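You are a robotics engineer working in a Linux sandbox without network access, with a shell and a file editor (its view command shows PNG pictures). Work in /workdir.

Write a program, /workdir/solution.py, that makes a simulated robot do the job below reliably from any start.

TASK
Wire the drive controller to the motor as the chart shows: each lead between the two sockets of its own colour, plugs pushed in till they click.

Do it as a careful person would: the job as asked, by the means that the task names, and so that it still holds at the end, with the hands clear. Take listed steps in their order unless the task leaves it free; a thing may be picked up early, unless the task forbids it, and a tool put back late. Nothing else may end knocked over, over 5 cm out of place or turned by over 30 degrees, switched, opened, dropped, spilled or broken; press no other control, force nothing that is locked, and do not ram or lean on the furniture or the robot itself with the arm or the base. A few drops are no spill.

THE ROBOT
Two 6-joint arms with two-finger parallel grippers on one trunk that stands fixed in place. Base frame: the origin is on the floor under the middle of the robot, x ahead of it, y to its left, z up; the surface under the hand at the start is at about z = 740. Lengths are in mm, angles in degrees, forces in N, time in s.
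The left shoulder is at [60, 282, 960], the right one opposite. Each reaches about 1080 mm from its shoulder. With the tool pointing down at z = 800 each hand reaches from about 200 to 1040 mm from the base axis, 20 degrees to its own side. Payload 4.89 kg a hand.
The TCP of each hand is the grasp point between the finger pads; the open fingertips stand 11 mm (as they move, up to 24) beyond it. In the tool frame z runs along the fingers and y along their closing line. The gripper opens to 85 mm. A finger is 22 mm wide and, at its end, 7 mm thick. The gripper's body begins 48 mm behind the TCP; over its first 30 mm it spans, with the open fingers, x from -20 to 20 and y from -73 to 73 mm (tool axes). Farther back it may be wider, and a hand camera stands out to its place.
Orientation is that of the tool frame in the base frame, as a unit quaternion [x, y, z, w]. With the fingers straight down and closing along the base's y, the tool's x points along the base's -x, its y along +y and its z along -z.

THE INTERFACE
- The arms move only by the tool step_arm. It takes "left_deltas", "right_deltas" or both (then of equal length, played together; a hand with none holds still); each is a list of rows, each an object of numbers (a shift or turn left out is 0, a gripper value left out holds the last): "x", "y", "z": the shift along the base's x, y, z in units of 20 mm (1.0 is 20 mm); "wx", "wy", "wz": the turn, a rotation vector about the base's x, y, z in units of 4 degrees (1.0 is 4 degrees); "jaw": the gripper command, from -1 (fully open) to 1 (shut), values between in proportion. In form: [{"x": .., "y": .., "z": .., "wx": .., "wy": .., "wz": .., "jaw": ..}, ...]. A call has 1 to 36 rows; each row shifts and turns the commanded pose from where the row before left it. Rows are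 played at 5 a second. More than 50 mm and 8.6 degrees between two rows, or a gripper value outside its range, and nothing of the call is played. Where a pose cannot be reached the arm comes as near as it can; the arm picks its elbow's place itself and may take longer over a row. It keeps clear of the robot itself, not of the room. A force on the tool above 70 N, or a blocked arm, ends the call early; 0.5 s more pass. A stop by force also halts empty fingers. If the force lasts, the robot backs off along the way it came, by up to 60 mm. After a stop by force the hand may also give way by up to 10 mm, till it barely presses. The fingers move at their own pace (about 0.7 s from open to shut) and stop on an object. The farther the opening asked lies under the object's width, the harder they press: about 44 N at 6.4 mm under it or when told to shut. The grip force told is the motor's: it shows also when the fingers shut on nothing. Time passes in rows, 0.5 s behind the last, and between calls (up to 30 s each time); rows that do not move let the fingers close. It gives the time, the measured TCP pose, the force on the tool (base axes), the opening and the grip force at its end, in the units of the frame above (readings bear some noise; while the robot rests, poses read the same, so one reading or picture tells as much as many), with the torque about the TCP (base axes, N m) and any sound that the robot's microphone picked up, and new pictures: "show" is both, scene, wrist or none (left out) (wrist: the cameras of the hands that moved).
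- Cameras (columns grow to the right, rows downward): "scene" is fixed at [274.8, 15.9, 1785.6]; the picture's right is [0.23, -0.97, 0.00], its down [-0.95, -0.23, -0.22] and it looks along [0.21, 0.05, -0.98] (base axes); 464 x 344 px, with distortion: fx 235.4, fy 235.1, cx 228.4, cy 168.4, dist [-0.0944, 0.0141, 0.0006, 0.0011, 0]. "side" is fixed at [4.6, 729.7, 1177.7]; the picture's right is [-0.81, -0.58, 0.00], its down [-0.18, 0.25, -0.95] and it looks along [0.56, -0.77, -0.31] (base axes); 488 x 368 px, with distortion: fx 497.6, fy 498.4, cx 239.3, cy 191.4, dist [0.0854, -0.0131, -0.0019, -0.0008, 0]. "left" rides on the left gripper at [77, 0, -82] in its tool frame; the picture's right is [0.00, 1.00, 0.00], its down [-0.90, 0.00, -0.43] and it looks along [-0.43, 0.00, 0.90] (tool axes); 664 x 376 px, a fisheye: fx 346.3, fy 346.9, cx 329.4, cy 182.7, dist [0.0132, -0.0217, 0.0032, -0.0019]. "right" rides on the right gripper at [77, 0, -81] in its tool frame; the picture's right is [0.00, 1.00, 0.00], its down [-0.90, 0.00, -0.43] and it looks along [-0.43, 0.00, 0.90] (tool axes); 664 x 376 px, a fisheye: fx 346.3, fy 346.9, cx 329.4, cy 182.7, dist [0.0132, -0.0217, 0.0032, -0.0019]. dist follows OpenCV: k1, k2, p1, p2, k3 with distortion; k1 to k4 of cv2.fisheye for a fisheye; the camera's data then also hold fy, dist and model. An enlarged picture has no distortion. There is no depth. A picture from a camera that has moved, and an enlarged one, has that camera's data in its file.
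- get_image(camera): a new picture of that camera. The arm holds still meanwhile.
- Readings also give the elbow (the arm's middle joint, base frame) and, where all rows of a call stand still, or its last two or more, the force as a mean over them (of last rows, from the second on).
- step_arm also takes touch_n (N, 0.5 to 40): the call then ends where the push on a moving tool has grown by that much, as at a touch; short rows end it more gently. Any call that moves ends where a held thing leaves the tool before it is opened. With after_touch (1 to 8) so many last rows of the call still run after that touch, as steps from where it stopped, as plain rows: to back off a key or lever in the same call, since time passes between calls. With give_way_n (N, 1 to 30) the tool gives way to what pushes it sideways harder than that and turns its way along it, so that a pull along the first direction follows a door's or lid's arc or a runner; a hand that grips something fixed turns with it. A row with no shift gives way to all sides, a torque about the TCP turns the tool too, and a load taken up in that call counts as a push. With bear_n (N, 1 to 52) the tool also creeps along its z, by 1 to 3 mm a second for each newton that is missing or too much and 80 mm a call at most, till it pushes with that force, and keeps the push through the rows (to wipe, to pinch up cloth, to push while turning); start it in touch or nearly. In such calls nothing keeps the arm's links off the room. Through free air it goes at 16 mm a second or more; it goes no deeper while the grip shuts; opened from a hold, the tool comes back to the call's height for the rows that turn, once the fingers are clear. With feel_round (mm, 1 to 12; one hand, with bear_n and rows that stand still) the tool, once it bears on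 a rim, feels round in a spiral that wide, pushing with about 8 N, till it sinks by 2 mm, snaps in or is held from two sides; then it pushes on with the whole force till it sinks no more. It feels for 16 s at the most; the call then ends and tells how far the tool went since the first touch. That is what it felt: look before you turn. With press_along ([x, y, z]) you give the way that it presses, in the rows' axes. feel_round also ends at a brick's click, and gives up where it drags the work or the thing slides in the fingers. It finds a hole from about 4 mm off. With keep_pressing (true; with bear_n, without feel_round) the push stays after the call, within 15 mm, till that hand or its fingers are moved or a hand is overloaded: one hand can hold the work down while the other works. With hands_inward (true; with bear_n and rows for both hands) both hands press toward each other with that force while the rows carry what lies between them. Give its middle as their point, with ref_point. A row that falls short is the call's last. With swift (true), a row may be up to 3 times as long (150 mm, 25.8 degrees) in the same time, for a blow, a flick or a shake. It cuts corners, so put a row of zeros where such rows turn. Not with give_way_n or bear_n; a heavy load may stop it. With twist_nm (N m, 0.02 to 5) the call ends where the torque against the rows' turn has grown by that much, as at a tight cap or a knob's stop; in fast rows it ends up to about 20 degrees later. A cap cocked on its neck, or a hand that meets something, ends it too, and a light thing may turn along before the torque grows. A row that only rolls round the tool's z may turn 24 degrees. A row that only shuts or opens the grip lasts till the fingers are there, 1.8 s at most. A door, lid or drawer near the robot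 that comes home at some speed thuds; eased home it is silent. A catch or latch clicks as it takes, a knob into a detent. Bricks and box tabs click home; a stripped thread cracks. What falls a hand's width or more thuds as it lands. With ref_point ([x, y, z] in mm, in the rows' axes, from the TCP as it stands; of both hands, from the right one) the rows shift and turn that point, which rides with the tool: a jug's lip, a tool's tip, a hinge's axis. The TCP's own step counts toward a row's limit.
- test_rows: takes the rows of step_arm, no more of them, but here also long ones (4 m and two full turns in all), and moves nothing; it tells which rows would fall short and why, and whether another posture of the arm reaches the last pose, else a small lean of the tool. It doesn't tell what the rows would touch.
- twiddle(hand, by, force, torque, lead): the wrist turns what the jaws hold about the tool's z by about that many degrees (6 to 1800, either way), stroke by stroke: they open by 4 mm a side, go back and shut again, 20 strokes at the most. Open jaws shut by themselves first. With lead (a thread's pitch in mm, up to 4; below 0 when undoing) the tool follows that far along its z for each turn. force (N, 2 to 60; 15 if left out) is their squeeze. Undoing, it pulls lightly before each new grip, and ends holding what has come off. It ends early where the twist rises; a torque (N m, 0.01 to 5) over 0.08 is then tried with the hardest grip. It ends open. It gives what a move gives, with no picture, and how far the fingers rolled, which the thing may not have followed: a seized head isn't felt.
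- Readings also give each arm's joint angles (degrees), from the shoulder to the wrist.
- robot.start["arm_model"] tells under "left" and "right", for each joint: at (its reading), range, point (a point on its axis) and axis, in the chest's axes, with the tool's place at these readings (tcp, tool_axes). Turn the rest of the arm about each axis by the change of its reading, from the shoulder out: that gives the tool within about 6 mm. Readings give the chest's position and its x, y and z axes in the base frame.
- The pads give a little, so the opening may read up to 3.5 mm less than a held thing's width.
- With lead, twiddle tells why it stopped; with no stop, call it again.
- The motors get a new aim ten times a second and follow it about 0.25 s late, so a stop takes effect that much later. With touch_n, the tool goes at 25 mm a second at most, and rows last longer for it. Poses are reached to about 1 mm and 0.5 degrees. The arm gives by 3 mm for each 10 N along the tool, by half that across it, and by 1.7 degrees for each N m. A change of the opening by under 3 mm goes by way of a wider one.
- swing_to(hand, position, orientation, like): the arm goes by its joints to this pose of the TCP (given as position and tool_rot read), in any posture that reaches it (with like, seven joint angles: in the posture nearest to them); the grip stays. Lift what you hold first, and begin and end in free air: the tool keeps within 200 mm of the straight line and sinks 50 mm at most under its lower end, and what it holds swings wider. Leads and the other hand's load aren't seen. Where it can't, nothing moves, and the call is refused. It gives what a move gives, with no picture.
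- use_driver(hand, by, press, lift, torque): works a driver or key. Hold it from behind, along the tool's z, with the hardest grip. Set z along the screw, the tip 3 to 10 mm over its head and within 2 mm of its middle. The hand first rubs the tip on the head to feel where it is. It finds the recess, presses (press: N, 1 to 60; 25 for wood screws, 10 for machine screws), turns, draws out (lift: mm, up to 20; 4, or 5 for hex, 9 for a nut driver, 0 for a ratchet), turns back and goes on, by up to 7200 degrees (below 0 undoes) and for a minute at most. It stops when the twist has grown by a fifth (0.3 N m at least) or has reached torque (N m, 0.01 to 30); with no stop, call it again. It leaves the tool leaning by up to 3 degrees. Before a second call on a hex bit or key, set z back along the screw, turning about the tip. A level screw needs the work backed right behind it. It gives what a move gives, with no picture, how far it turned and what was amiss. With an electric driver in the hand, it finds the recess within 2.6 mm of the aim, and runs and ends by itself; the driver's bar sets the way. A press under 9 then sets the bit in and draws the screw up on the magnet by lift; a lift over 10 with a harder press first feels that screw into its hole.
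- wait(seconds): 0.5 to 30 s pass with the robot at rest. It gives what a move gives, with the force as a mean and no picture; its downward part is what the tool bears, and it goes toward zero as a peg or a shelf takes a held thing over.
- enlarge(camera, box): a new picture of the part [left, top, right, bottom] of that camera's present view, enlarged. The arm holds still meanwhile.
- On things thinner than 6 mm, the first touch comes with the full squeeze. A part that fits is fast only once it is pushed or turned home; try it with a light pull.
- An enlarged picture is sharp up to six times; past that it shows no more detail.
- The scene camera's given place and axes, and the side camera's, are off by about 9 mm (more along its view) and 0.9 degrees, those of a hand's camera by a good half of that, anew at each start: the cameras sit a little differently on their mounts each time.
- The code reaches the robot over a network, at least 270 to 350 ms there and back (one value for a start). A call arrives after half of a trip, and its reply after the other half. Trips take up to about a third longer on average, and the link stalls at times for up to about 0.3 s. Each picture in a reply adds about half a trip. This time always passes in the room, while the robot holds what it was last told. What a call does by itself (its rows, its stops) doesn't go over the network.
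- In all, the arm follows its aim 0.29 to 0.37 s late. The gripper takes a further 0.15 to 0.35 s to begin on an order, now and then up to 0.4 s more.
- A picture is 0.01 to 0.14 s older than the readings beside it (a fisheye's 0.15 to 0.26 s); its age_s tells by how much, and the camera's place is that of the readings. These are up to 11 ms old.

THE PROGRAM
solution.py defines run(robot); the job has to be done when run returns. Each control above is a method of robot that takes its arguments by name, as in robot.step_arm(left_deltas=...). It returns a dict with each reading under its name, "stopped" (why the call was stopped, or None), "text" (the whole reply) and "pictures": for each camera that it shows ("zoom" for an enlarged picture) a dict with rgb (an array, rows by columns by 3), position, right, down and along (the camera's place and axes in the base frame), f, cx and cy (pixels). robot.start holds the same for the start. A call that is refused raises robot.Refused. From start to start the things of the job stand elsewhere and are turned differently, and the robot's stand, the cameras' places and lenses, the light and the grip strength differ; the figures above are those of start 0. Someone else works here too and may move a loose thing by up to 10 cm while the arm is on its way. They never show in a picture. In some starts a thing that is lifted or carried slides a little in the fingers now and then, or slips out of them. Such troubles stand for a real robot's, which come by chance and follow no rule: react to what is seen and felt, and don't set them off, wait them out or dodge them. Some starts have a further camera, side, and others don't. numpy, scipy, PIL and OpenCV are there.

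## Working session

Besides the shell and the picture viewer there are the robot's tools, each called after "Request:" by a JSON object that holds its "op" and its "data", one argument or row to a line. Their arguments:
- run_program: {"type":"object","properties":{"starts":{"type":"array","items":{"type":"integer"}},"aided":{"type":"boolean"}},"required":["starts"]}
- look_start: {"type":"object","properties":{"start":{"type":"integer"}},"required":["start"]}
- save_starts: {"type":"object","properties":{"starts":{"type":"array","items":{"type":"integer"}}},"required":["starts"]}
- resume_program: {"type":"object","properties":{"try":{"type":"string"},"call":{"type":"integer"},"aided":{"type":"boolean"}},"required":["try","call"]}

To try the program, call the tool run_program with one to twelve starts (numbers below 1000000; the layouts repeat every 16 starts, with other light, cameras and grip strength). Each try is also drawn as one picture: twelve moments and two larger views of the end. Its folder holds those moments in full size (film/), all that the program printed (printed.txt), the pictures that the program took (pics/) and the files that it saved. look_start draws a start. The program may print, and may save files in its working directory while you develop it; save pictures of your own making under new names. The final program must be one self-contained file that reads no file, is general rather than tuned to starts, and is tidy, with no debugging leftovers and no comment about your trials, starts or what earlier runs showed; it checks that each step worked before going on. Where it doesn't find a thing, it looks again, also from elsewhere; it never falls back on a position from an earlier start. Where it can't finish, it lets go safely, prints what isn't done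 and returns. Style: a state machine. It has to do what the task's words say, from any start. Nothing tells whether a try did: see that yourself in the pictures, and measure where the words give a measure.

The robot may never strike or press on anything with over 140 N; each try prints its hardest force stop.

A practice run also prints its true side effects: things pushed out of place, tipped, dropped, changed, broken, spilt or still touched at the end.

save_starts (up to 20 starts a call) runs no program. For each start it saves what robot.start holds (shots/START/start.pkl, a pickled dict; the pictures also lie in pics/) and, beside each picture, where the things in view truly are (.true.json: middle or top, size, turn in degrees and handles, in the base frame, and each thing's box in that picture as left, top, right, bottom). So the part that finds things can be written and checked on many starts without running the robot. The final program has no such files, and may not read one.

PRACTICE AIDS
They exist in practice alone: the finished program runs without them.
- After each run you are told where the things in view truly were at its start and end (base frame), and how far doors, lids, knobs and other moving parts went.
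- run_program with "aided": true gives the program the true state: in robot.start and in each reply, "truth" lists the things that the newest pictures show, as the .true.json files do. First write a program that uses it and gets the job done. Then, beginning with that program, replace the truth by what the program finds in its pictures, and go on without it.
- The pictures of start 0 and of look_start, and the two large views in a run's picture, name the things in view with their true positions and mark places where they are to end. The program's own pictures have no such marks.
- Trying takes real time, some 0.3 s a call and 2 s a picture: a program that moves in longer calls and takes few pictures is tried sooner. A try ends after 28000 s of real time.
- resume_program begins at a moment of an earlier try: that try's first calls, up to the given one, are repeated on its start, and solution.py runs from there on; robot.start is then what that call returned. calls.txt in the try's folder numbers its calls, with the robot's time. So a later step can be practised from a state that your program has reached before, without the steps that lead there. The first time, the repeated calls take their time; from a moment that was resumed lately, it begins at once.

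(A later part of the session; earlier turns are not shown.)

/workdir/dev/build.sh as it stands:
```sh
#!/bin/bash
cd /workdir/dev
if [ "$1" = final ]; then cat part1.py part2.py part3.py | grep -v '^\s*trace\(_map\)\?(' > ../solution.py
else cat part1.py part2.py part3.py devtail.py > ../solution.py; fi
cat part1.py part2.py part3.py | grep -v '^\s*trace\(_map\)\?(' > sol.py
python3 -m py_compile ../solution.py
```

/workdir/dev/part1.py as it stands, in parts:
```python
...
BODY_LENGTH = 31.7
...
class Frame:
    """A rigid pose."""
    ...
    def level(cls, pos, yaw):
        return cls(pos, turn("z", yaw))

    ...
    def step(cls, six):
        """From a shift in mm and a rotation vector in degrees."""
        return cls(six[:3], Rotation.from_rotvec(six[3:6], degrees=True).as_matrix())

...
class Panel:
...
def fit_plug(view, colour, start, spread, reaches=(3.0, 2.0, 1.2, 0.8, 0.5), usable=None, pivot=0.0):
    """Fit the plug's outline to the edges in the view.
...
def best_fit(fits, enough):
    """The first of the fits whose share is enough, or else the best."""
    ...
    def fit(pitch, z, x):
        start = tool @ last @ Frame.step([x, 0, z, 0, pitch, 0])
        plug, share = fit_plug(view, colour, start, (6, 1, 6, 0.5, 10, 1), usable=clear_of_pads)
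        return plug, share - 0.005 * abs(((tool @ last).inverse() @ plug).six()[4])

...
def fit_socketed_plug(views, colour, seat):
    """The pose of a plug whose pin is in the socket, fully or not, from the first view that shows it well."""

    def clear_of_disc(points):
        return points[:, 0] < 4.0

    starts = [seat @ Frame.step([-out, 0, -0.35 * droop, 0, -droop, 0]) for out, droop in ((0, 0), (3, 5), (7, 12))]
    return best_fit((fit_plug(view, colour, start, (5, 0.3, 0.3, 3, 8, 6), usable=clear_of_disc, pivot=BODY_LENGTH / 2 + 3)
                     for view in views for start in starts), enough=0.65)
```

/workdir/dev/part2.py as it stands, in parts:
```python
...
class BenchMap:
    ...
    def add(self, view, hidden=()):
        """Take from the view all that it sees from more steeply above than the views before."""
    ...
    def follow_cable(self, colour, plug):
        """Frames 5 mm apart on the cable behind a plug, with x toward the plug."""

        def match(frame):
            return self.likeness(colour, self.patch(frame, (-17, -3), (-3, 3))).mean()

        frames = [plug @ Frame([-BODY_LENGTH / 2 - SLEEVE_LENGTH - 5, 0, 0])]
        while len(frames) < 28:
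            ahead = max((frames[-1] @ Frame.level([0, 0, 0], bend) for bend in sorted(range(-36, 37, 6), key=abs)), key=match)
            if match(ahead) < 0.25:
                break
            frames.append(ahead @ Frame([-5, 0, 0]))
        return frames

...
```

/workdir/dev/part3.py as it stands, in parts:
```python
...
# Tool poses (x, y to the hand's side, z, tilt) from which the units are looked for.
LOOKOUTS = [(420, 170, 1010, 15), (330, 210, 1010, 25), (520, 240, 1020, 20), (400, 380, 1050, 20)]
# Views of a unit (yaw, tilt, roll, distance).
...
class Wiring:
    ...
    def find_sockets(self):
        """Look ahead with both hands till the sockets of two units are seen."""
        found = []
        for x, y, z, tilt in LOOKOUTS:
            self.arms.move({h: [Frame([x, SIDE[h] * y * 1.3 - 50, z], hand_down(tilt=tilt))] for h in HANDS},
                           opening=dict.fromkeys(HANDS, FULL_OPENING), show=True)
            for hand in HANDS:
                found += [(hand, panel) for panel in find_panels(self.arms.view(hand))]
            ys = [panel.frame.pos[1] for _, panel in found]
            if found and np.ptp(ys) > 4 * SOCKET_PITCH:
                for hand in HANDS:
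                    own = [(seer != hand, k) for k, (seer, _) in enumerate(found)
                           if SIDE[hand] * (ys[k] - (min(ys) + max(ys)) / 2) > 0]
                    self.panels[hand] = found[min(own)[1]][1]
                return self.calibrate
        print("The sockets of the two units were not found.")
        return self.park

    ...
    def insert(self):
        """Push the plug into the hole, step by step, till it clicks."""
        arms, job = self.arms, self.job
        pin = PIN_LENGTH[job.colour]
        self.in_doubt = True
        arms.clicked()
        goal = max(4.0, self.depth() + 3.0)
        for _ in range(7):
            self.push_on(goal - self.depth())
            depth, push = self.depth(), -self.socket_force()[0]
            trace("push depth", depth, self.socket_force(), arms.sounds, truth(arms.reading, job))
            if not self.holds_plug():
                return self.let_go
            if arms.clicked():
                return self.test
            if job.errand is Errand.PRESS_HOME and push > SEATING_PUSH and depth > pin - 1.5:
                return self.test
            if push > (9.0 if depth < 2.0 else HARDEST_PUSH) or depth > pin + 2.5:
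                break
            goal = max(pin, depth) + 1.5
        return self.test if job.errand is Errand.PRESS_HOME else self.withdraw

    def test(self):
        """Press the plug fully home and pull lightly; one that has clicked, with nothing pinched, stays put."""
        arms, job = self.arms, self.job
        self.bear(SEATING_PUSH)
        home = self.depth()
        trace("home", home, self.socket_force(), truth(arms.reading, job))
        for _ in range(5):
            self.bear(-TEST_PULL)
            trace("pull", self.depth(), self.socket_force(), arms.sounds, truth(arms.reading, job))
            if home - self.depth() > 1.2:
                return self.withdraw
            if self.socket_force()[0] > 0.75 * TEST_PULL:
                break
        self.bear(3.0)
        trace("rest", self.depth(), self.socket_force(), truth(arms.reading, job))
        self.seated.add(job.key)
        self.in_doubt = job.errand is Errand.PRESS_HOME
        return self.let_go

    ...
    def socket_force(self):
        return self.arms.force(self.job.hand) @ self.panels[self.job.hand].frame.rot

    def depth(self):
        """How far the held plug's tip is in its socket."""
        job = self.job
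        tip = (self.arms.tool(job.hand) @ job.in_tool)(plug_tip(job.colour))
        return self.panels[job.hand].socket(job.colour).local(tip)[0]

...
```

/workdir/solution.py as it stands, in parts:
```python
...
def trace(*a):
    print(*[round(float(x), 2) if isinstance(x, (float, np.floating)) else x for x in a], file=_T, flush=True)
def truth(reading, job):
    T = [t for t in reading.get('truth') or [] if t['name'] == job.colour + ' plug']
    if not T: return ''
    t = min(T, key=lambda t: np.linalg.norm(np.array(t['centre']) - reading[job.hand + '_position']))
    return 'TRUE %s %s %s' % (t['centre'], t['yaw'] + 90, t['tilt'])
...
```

```bash
cd /workdir && grep -H -B6 "thud" runs/01[0-4]*/trace.txt | cut -c1-170; python3 -m pyflakes --version; python3 -m pylint --version; python3 -m flake8 --version
```

```text
runs/014_start59/trace.txt-carry [ 0.11 -0.13 -0.2 ] 16.0 TRUE [467.0, 55.0, 800.0] 0.0 88
runs/014_start59/trace.txt-== measure 176.8 @69
runs/014_start59/trace.txt-MISCHIEF turn
runs/014_start59/trace.txt-== let_go 187.1 @72
runs/014_start59/trace.txt-== rise 189.1 @73
runs/014_start59/trace.txt-== survey 191.6 @74
runs/014_start59/trace.txt:   call 75 step_arm thud 
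--
runs/014_start59/trace.txt-carry [ 0.04 -0.02 -0.23] 16.3 TRUE [467.0, 105.0, 802.0] 0.0 90
runs/014_start59/trace.txt-== measure 223.2 @86
runs/014_start59/trace.txt-held [-3.46  0.   18.01] [-0.42 -0.17  1.48  0.01  0.05 -0.16] 1.0 [466.54 104.75 803.37  -0.    -0.19   0.29] TRUE [467.0, 105.0, 802.0] 0.0 9
runs/014_start59/trace.txt-== align 223.2 @87
runs/014_start59/trace.txt-error [-0.17  0.19 -0.5 ]
runs/014_start59/trace.txt-== insert 229.1 @88
runs/014_start59/trace.txt:push depth 2.42 [-4.61  0.17  1.57] thud TRUE [542.0, 105.0, 780.0] 0.0 90
runs/014_start59/trace.txt-   call 90 step_arm snap 
runs/014_start59/trace.txt:push depth 9.49 [-10.74   0.28   4.65] thudsnap TRUE [549.0, 105.0, 780.0] 0.0 90
runs/014_start59/trace.txt-== test 233.8 @90
runs/014_start59/trace.txt-home 9.52 [-15.33   0.22   4.03] TRUE [549.0, 105.0, 780.0] 0.0 90
runs/014_start59/trace.txt:pull 9.46 [ 2.11 -0.8  -2.73] thud TRUE [549.0, 105.0, 780.0] 0.0 90
runs/014_start59/trace.txt:pull 9.49 [ 2.54 -0.53 -0.73] thud TRUE [549.0, 105.0, 780.0] 0.0 90
runs/014_start59/trace.txt:pull 9.42 [ 5.61 -0.47 -1.48] thud TRUE [549.0, 105.0, 780.0] 0.0 90
--
runs/014_start59/trace.txt-== measure 387.3 @152
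runs/014_start59/trace.txt-held [-4.54  0.   17.72] [ 0.77  0.48 -0.71 -0.    1.1   0.05] 0.82 [ 468.24 -184.37  800.85   -0.28    1.23    0.34] TRUE [467.0, -185.0, 802.
runs/014_start59/trace.txt-== align 387.3 @153
runs/014_start59/trace.txt-error [ 0.12  0.52 -0.6 ]
runs/014_start59/trace.txt-error [ 0.35 -0.05  0.33]
runs/014_start59/trace.txt-== insert 395.5 @155
runs/014_start59/trace.txt:push depth 2.98 [-3.68  1.91  0.03] thud TRUE [542.0, -185.0, 779.0] 0.0 91
runs/014_start59/trace.txt-   call 157 step_arm snap 
runs/014_start59/trace.txt:push depth 9.41 [-9.29 -0.92  1.75] thudsnap TRUE [548.0, -185.0, 780.0] 0.0 91
runs/014_start59/trace.txt-== test 400.1 @157
runs/014_start59/trace.txt-home 10.23 [-11.67  -1.2    2.51] TRUE [549.0, -185.0, 780.0] 0.0 91
runs/014_start59/trace.txt:pull 10.22 [ 1.83 -0.19 -0.89] thud TRUE [549.0, -185.0, 780.0] 0.0 91
runs/014_start59/trace.txt:pull 10.15 [ 6.42  0.47 -3.58] thud TRUE [549.0, -185.0, 780.0] 0.0 91
--
runs/014_start59/trace.txt-held [-3.8   0.   21.81] [-0.55  0.1  -0.49  0.03  0.04  0.05] 0.99 [ 467.16 -234.41  800.39    0.38    0.04   -0.07] TRUE [466.0, -235.0, 801.
runs/014_start59/trace.txt-== align 444.9 @176
runs/014_start59/trace.txt-error [-0.32 -0.1  -0.82]
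runs/014_start59/trace.txt-error [-0.32 -0.1  -0.92]
runs/014_start59/trace.txt-error [-0.1   0.29  0.21]
runs/014_start59/trace.txt-== insert 454.4 @179
runs/014_start59/trace.txt:push depth 2.58 [-3.25  1.67  0.86] thud TRUE [541.0, -235.0, 780.0] 0.0 90
runs/014_start59/trace.txt-   call 181 step_arm snap 
runs/014_start59/trace.txt:push depth 9.89 [-9.38 -0.88  3.77] thudsnap TRUE [549.0, -235.0, 780.0] 0.0 90
runs/014_start59/trace.txt-== test 459.0 @181
runs/014_start59/trace.txt-home 9.94 [-12.47  -0.58   2.44] TRUE [549.0, -235.0, 780.0] 0.0 90
runs/014_start59/trace.txt:pull 9.91 [ 2.43  0.3  -1.14] thud TRUE [549.0, -235.0, 780.0] 0.0 90
runs/014_start59/trace.txt:pull 9.91 [ 3.1   0.29 -0.87] thud TRUE [549.0, -235.0, 780.0] 0.0 90
runs/014_start59/trace.txt:pull 9.86 [ 6.6   0.64 -4.01] thud TRUE [549.0, -235.0, 780.0] 0.0 90
--
runs/014_start59/trace.txt-== measure 503.1 @200
runs/014_start59/trace.txt-held [-3.81  0.   17.64] [-0.26 -0.06  1.62  0.03  0.46  0.2 ] 1.0 [464.99 154.82 803.29  -0.22   0.57   0.27] TRUE [467.0, 155.0, 802.0] 0.0 9
runs/014_start59/trace.txt-== align 503.1 @201
runs/014_start59/trace.txt-error [ 0.54  1.09 -0.09]
runs/014_start59/trace.txt-error [ 0.67 -0.1  -0.36]
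runs/014_start59/trace.txt-== insert 510.8 @203
runs/014_start59/trace.txt:push depth 2.34 [-4.58 -0.72  4.38] thud TRUE [542.0, 155.0, 779.0] 0.0 91
runs/014_start59/trace.txt-   call 205 step_arm snap 
runs/014_start59/trace.txt:push depth 11.08 [-10.67   0.27   2.75] thudsnap TRUE [550.0, 155.0, 780.0] 0.0 90
runs/014_start59/trace.txt-== test 515.9 @205
runs/014_start59/trace.txt-home 11.15 [-14.12   0.43   3.81] TRUE [550.0, 155.0, 780.0] 0.0 90
runs/014_start59/trace.txt:pull 11.14 [-0.77 -0.19 -0.27] thud TRUE [550.0, 155.0, 780.0] 0.0 91
runs/014_start59/trace.txt:pull 11.04 [ 4.93 -0.42 -1.74] thud TRUE [550.0, 155.0, 780.0] 0.0 91
--
runs/014_start59/trace.txt-carry [ 0.07 -0.17  0.1 ] 15.8 TRUE [466.0, 55.0, 802.0] 0.0 88
runs/014_start59/trace.txt-== measure 585.3 @233
runs/014_start59/trace.txt-held [-3.26  0.   17.97] [-0.58 -0.11  0.66 -0.02  1.77  0.05] 0.97 [466.08  54.8  802.79  -0.14   1.65   0.15] TRUE [466.0, 55.0, 802.0] 0.0 8
runs/014_start59/trace.txt-== align 585.3 @234
runs/014_start59/trace.txt-error [-1.09 -0.13 -0.57]
runs/014_start59/trace.txt-== insert 591.1 @235
runs/014_start59/trace.txt:push depth 2.44 [-3.37 -0.13  3.35] thud TRUE [542.0, 55.0, 780.0] 0.0 91
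runs/014_start59/trace.txt-   call 237 step_arm snap 
runs/014_start59/trace.txt:push depth 9.1 [-9.33  0.4   2.68] thudsnap TRUE [548.0, 55.0, 780.0] 0.0 90
runs/014_start59/trace.txt-== test 595.8 @237
runs/014_start59/trace.txt-home 9.6 [-12.43   1.19   3.74] TRUE [549.0, 55.0, 780.0] 0.0 90
runs/014_start59/trace.txt:pull 9.54 [ 2.42 -0.58 -2.8 ] thud TRUE [549.0, 55.0, 780.0] 0.0 90
runs/014_start59/trace.txt:pull 9.54 [ 2.99 -0.56 -3.18] thud TRUE [549.0, 55.0, 780.0] 0.0 90
runs/014_start59/trace.txt:pull 9.57 [ 2.87 -0.25 -1.  ] thud TRUE [549.0, 55.0, 780.0] 0.0 91
runs/014_start59/trace.txt:pull 9.51 [ 5.13 -0.54 -1.39] thud TRUE [549.0, 55.0, 780.0] 0.0 91
--
runs/014_start59/trace.txt-held [-3.63  0.   21.12] [-0.1   0.51 -0.08 -0.02 -0.59  0.01] 1.0 [ 467.54 -334.78  800.59   -0.13   -0.47   -0.18] TRUE [466.0, -335.0, 802.0
runs/014_start59/trace.txt-== align 644.0 @260
runs/014_start59/trace.txt-error [-0.78 -0.79 -0.45]
runs/014_start59/trace.txt-error [-0.66 -0.83 -0.54]
runs/014_start59/trace.txt-error [0.43 0.11 0.55]
runs/014_start59/trace.txt-== insert 653.7 @263
runs/014_start59/trace.txt:push depth 3.17 [-3.34  2.48  1.05] thud TRUE [542.0, -335.0, 780.0] 0.0 90
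runs/014_start59/trace.txt-   call 265 step_arm snap 
runs/014_start59/trace.txt:push depth 8.97 [-9.15 -0.54  2.79] thudsnap TRUE [547.0, -335.0, 780.0] 0.0 90
runs/014_start59/trace.txt-== test 658.3 @265
runs/014_start59/trace.txt-home 10.28 [-9.65 -0.27  0.32] TRUE [549.0, -335.0, 780.0] 0.0 90
runs/014_start59/trace.txt:pull 10.44 [-0.84  0.26 -0.1 ] thud TRUE [549.0, -335.0, 780.0] 0.0 90
runs/014_start59/trace.txt:pull 10.32 [ 5.24 -0.02 -1.72] thud TRUE [549.0, -335.0, 780.0] 0.0 91
--
runs/014_start59/trace.txt-held [-4.05  0.   17.97] [-0.48 -0.16  0.37 -0.01 -0.06  0.14] 0.97 [466.77   4.34 801.61  -0.09   0.09   0.02] TRUE [467.0, 4.0, 801.0] 0.0 90
runs/014_start59/trace.txt-== align 697.2 @284
runs/014_start59/trace.txt-error [ 0.97  0.49 -0.6 ]
runs/014_start59/trace.txt-error [ 0.92 -0.66  0.45]
runs/014_start59/trace.txt-error [-0.34  0.43 -0.21]
runs/014_start59/trace.txt-== insert 706.7 @287
runs/014_start59/trace.txt:push depth 2.93 [-5.25  0.58  3.45] thud TRUE [542.0, 5.0, 780.0] 0.0 90
runs/014_start59/trace.txt-   call 289 step_arm snap 
runs/014_start59/trace.txt:push depth 9.76 [-9.31  0.39  4.72] thudsnap TRUE [549.0, 5.0, 780.0] 0.0 90
runs/014_start59/trace.txt-== test 711.4 @289
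runs/014_start59/trace.txt-home 9.83 [-14.41   0.5    4.09] TRUE [549.0, 5.0, 780.0] 0.0 90
runs/014_start59/trace.txt:pull 9.87 [ 1.8   1.97 -1.99] thud TRUE [549.0, 5.0, 780.0] 0.0 90
runs/014_start59/trace.txt:pull 9.8 [ 4.9  -0.37 -3.14] thud TRUE [549.0, 5.0, 780.0] 0.0 90
--
runs/014_start60/trace.txt-== carry 116.5 @45
runs/014_start60/trace.txt-carry [-0.07 -0.17 -0.41] 15.9 TRUE [465.0, -333.0, 801.0] 0.0 90
runs/014_start60/trace.txt-== measure 121.9 @46
runs/014_start60/trace.txt-MISCHIEF turn
runs/014_start60/trace.txt-== let_go 132.3 @49
runs/014_start60/trace.txt-== rise 134.3 @50
runs/014_start60/trace.txt:   call 51 step_arm thud 
--
runs/014_start60/trace.txt-== measure 203.1 @79
runs/014_start60/trace.txt-held [-4.39  0.   18.07] [ 0.38 -0.08  0.65  0.02  0.03 -0.16] 0.96 [466.48 -45.37 800.81  -0.07   0.02  -0.06] TRUE [466.0, -45.0, 801.0] 0.0 
runs/014_start60/trace.txt-== align 203.1 @80
runs/014_start60/trace.txt-error [ 0.16 -0.06  0.64]
runs/014_start60/trace.txt-== insert 208.8 @81
runs/014_start60/trace.txt-MISCHIEF fall_near
runs/014_start60/trace.txt:push depth 1.8 [ 0.13 -0.17  0.1 ] thud TRUE [530.0, -74.0, 748.0] -8.0 90
--
runs/014_start60/trace.txt-== measure 258.1 @104
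runs/014_start60/trace.txt-held [-4.25  0.   17.55] [ 0.21 -0.03  0.45 -0.01  0.47  0.19] 1.0 [467.33   4.54 802.13  -0.24   0.25   0.2 ] TRUE [468.0, 5.0, 802.0] 0.0 90
runs/014_start60/trace.txt-== align 258.1 @105
runs/014_start60/trace.txt-error [ 0.78 -0.54  0.69]
runs/014_start60/trace.txt-error [-0.15 -0.11 -0.55]
runs/014_start60/trace.txt-== insert 265.6 @107
runs/014_start60/trace.txt:push depth 3.09 [-4.02  0.11  1.47] thud TRUE [542.0, 5.0, 780.0] 0.0 90
runs/014_start60/trace.txt-   call 109 step_arm snap 
runs/014_start60/trace.txt:push depth 9.99 [-8.83 -0.41  2.06] thudsnap TRUE [549.0, 5.0, 780.0] 0.0 90
runs/014_start60/trace.txt-== test 270.1 @109
runs/014_start60/trace.txt-home 10.22 [-11.58   0.65   0.9 ] TRUE [549.0, 5.0, 780.0] 0.0 90
runs/014_start60/trace.txt:pull 10.26 [ 0.31  0.63 -2.55] thud TRUE [549.0, 5.0, 780.0] 0.0 90
runs/014_start60/trace.txt:pull 10.2 [ 3.2   1.85 -3.23] thud TRUE [549.0, 5.0, 780.0] 0.0 90
runs/014_start60/trace.txt:pull 10.23 [ 5.75  1.05 -4.22] thud TRUE [549.0, 5.0, 780.0] 0.0 90
--
runs/014_start60/trace.txt-carry [ 0.03 -0.12 -0.28] 16.3 TRUE [467.0, -335.0, 802.0] -1.0 90
runs/014_start60/trace.txt-== measure 358.3 @145
runs/014_start60/trace.txt-held [-4.27  0.   18.66] [-0.71 -0.09  0.89  0.01  1.63 -0.26] 0.86 [ 467.44 -334.78  802.61   -0.13    1.76   -0.93] TRUE [467.0, -335.0, 802.
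runs/014_start60/trace.txt-== align 358.3 @146
runs/014_start60/trace.txt-error [-2.26  0.05  0.6 ]
runs/014_start60/trace.txt-== insert 364.9 @147
runs/014_start60/trace.txt:push depth 2.28 [-4.52 -3.25  0.76] thud TRUE [542.0, -335.0, 779.0] 0.0 92
runs/014_start60/trace.txt-   call 149 step_arm snap 
runs/014_start60/trace.txt:push depth 8.97 [-11.18  -1.33   3.59] thudsnap TRUE [549.0, -335.0, 779.0] 0.0 92
runs/014_start60/trace.txt-== test 369.3 @149
runs/014_start60/trace.txt-home 9.06 [-16.13  -2.09   4.26] TRUE [549.0, -335.0, 779.0] 0.0 92
runs/014_start60/trace.txt:pull 8.95 [ 2.25 -1.35 -0.71] thud TRUE [549.0, -335.0, 779.0] 0.0 93
runs/014_start60/trace.txt:pull 8.92 [ 5.4  -1.78 -1.15] thud TRUE [549.0, -335.0, 779.0] 0.0 93
--
runs/014_start60/trace.txt-== measure 413.3 @167
runs/014_start60/trace.txt-held [-4.18  0.   21.01] [ 0.36 -0.31 -0.6   0.01 -1.1  -0.21] 0.88 [ 468.62 -285.59  801.9     0.46   -1.31   -0.51] TRUE [467.0, -285.0, 803.
runs/014_start60/trace.txt-== align 413.3 @168
runs/014_start60/trace.txt-error [-0.85 -1.1   0.58]
runs/014_start60/trace.txt-error [ 0.48 -0.25 -0.38]
runs/014_start60/trace.txt-== insert 420.9 @170
runs/014_start60/trace.txt:push depth 4.13 [-5.68 -1.36  2.99] thud TRUE [543.0, -285.0, 780.0] 0.0 89
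runs/014_start60/trace.txt-   call 172 step_arm snap 
runs/014_start60/trace.txt:push depth 9.8 [-8.99 -0.52  1.61] thudsnap TRUE [549.0, -285.0, 781.0] 0.0 88
runs/014_start60/trace.txt-== test 425.4 @172
runs/014_start60/trace.txt-home 9.9 [-10.15  -0.87   2.1 ] TRUE [549.0, -285.0, 781.0] 0.0 88
runs/014_start60/trace.txt:pull 9.92 [ 2.61 -0.92 -3.9 ] thud TRUE [549.0, -285.0, 780.0] 0.0 89
runs/014_start60/trace.txt:pull 9.82 [ 2.23 -1.19 -0.66] thud TRUE [549.0, -285.0, 780.0] 0.0 89
runs/014_start60/trace.txt:pull 9.91 [ 5.7  -1.7  -1.47] thud TRUE [549.0, -285.0, 780.0] 0.0 89
--
runs/014_start60/trace.txt-== measure 471.3 @191
runs/014_start60/trace.txt-held [-3.88  0.   22.45] [-0.66 -0.08  1.27 -0.02  0.35 -0.53] 1.0 [ 466.   -384.8   802.03   -0.01    0.12   -0.91] TRUE [467.0, -385.0, 801.0
runs/014_start60/trace.txt-== align 471.3 @192
runs/014_start60/trace.txt-error [ 0.49 -0.3   0.72]
runs/014_start60/trace.txt-error [-0.4   0.09 -0.17]
runs/014_start60/trace.txt-== insert 478.8 @194
runs/014_start60/trace.txt:push depth 2.34 [-3.61  0.25  2.33] thud TRUE [542.0, -385.0, 779.0] 0.0 91
runs/014_start60/trace.txt-   call 196 step_arm snap 
runs/014_start60/trace.txt:push depth 11.21 [-9.43 -0.35  4.49] thudsnap TRUE [550.0, -385.0, 780.0] 0.0 91
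runs/014_start60/trace.txt-== test 483.4 @196
runs/014_start60/trace.txt-home 11.42 [-12.95   0.48   5.14] TRUE [551.0, -385.0, 780.0] 0.0 91
runs/014_start60/trace.txt:pull 11.44 [ 1.63  0.92 -1.81] thud TRUE [550.0, -385.0, 779.0] 0.0 91
runs/014_start60/trace.txt:pull 11.32 [ 5.75  1.29 -1.96] thud TRUE [550.0, -385.0, 779.0] 0.0 92
--
runs/014_start60/trace.txt-== measure 523.3 @214
runs/014_start60/trace.txt-held [-3.8   0.   18.34] [-0.24  0.28  0.86  0.    0.11  0.29] 1.0 [463.82  55.92 801.82   0.     0.11   0.35] TRUE [466.0, 56.0, 801.0] 0.0 90
runs/014_start60/trace.txt-== align 523.3 @215
runs/014_start60/trace.txt-error [-0.43  0.39 -0.85]
runs/014_start60/trace.txt-error [-0.53  0.25  0.25]
runs/014_start60/trace.txt-== insert 530.8 @217
runs/014_start60/trace.txt:push depth 2.14 [-4.3   4.25  3.37] thud TRUE [541.0, 55.0, 780.0] 0.0 91
runs/014_start60/trace.txt-   call 219 step_arm snap 
runs/014_start60/trace.txt:push depth 11.5 [-9.71  2.52  2.17] thudsnap TRUE [550.0, 55.0, 780.0] 0.0 90
runs/014_start60/trace.txt-== test 535.5 @219
runs/014_start60/trace.txt-home 11.63 [-14.32   3.24   3.28] TRUE [550.0, 55.0, 780.0] 0.0 90
runs/014_start60/trace.txt:pull 11.61 [ 0.    0.52 -0.2 ] thud TRUE [550.0, 55.0, 780.0] 0.0 91
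runs/014_start60/trace.txt:pull 11.51 [ 5.73 -2.1  -1.6 ] thud TRUE [550.0, 55.0, 780.0] 0.0 91
--
runs/014_start60/trace.txt-held [-4.25  0.   18.52] [ 0.09  0.27  0.16  0.01 -0.83 -0.25] 0.98 [465.66 -45.45 801.32  -0.04  -0.94   0.05] TRUE [466.0, -46.0, 802.0] 0.0 
runs/014_start60/trace.txt-== align 599.5 @248
runs/014_start60/trace.txt-error [0.47 0.86 0.49]
runs/014_start60/trace.txt-error [0.47 0.87 0.48]
runs/014_start60/trace.txt-error [-0.37 -0.83 -0.45]
runs/014_start60/trace.txt-== insert 610.4 @252
runs/014_start60/trace.txt:push depth 3.25 [-3.23  0.01  0.68] thud TRUE [542.0, -45.0, 779.0] 0.0 91
runs/014_start60/trace.txt-   call 254 step_arm snap 
runs/014_start60/trace.txt:push depth 9.2 [-9.04 -0.32  0.25] thudsnap TRUE [547.0, -45.0, 780.0] 0.0 91
runs/014_start60/trace.txt-== test 615.0 @254
runs/014_start60/trace.txt-home 10.47 [-9.89 -1.98 -0.27] TRUE [549.0, -45.0, 780.0] 0.0 91
runs/014_start60/trace.txt:pull 10.51 [-0.45  1.92 -1.99] thud TRUE [549.0, -45.0, 780.0] 0.0 91
runs/014_start60/trace.txt:pull 10.39 [ 2.09  2.21 -1.07] thud TRUE [549.0, -45.0, 780.0] 0.0 91
runs/014_start60/trace.txt:pull 10.43 [ 4.66  1.63 -1.81] thud TRUE [549.0, -45.0, 780.0] 0.0 91
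--
runs/014_start60/trace.txt-carry [-0.01 -0.7  -0.26] 16.1 TRUE [467.0, -95.0, 801.0] 0.0 90
runs/014_start60/trace.txt-== measure 652.1 @273
runs/014_start60/trace.txt-held [-4.25  0.   18.79] [ 0.23  0.25 -0.22 -0.   -0.12  0.1 ] 0.97 [467.12 -94.59 801.2   -0.01   0.19   0.12] TRUE [467.0, -95.0, 801.0] 0.0 
runs/014_start60/trace.txt-== align 652.1 @274
runs/014_start60/trace.txt-error [1.03 0.08 0.45]
runs/014_start60/trace.txt-== insert 657.9 @275
runs/014_start60/trace.txt:push depth 3.0 [-3.41  0.01  1.46] thud TRUE [541.0, -95.0, 779.0] 0.0 91
runs/014_start60/trace.txt-   call 277 step_arm snap 
runs/014_start60/trace.txt:push depth 9.78 [-9.32  0.19  2.12] thudsnap TRUE [548.0, -95.0, 780.0] 0.0 91
runs/014_start60/trace.txt-== test 662.7 @277
runs/014_start60/trace.txt-home 10.14 [-11.09   1.34   2.91] TRUE [549.0, -95.0, 780.0] 0.0 91
runs/014_start60/trace.txt:pull 10.1 [ 1.62 -1.82 -2.3 ] thud TRUE [549.0, -95.0, 780.0] 0.0 91
runs/014_start60/trace.txt:pull 10.0 [ 2.67  0.16 -2.33] thud TRUE [549.0, -95.0, 780.0] 0.0 91
runs/014_start60/trace.txt:pull 10.01 [ 5.32 -0.22 -0.39] thud TRUE [549.0, -95.0, 780.0] 0.0 91
python3.13: No module named pyflakes
python3.13: No module named pylint
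python3.13: No module named flake8
```

```bash
cd /workdir/dev && python3 - <<'E'
s=open('part3.py').read()
def rep(old,new):
    global s
    assert s.count(old)==1,(s.count(old),old)
    s=s.replace(old,new)
rep("LOOKOUTS = [(420, 170, 1010, 15), (330, 210, 1010, 25), (520, 240, 1020, 20), (400, 380, 1050, 20)]",
    "LOOKOUTS = [(420, 220, 1010, 15), (330, 270, 1010, 25), (520, 310, 1020, 20), (400, 490, 1050, 20)]")
rep("SIDE[h] * y * 1.3 - 50","SIDE[h] * y")
open('part3.py','w').write(s)
E
./build.sh final; cat > unused.py <<'E'
import ast,re,collections
src=open('/workdir/solution.py').read(); T=ast.parse(src)
words=collections.Counter(re.findall(r'[A-Za-z_]\w*',src))
for n in ast.walk(T):
    names=[]
    if isinstance(n,(ast.FunctionDef,ast.ClassDef)): names=[n.name]
    elif isinstance(n,ast.Name) and isinstance(n.ctx,ast.Store): names=[n.id]
    elif isinstance(n,ast.Attribute) and isinstance(n.ctx,ast.Store): names=[n.attr]
    elif isinstance(n,ast.alias): names=[n.asname or n.name]
    for x in names:
        if words[x]<2: print('unused',x)
for f in ast.walk(T):
    if isinstance(f,ast.FunctionDef):
        st={n.id for n in ast.walk(f) if isinstance(n,ast.Name) and isinstance(n.ctx,ast.Store)}|{a.arg for a in f.args.args}
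        ld={n.id for n in ast.walk(f) if isinstance(n,ast.Name) and isinstance(n.ctx,ast.Load)}
        if st-ld-{'_','self','cls'}: print(f.name,st-ld-{'_','self','cls'})
print(len(src.split('\n')),'lines; long:',[i+1 for i,l in enumerate(src.split('\n')) if len(l)>120])
print([l for l in src.split('\n') if re.search(r'trace|truth|open\(|pickle',l)])
E
python3 unused.py
```

```text
unused __matmul__
unused __call__
test {'arms'}
1264 lines; long: [432, 566]
[]
```

```bash
cd /workdir/dev && python3 - <<'E'
def edit(f,pairs):
    s=open(f).read()
    for old,new in pairs:
        assert s.count(old)==1,(s.count(old),old)
        s=s.replace(old,new)
    open(f,'w').write(s)
edit('part1.py',[("""    starts = [seat @ Frame.step([-out, 0, -0.35 * droop, 0, -droop, 0]) for out, droop in ((0, 0), (3, 5), (7, 12))]
    return best_fit((fit_plug(view, colour, start, (5, 0.3, 0.3, 3, 8, 6), usable=clear_of_disc, pivot=BODY_LENGTH / 2 + 3)
                     for view in views for start in starts), enough=0.65)""",
"""    def fit(view, start):
        return fit_plug(view, colour, start, (5, 0.3, 0.3, 3, 8, 6), usable=clear_of_disc, pivot=BODY_LENGTH / 2 + 3)

    starts = [seat @ Frame.step([-out, 0, -0.35 * droop, 0, -droop, 0]) for out, droop in ((0, 0), (3, 5), (7, 12))]
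    return best_fit(itertools.starmap(fit, itertools.product(views, starts)), enough=0.65)""")])
edit('part2.py',[("""        while len(frames) < 28:
            ahead = max((frames[-1] @ Frame.level([0, 0, 0], bend) for bend in sorted(range(-36, 37, 6), key=abs)), key=match)
""","""        bends = [Frame.level([0, 0, 0], angle) for angle in sorted(range(-36, 37, 6), key=abs)]
        while len(frames) < 28:
            ahead = max((frames[-1] @ bend for bend in bends), key=match)
""")])
edit('part3.py',[('''stays put."""
        arms, job = self.arms, self.job
''','''stays put."""
'''),('''        trace("home", home, self.socket_force(), truth(arms.reading, job))''','''        trace("home", home, self.socket_force(), truth(self.arms.reading, self.job))'''),
('''self.socket_force(), arms.sounds, truth(arms.reading, job))
            if home''','''self.socket_force(), truth(self.arms.reading, self.job))
            if home'''),
('''        trace("rest", self.depth(), self.socket_force(), truth(arms.reading, job))
        self.seated.add(job.key)
        self.in_doubt = job.errand is''','''        trace("rest", self.depth(), self.socket_force(), truth(self.arms.reading, self.job))
        self.seated.add(self.job.key)
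        self.in_doubt = self.job.errand is''')])
E
./build.sh final; python3 unused.py; cp ../solution.py final_v16.py
```

```text
unused __matmul__
unused __call__
1266 lines; long: []
[]
```

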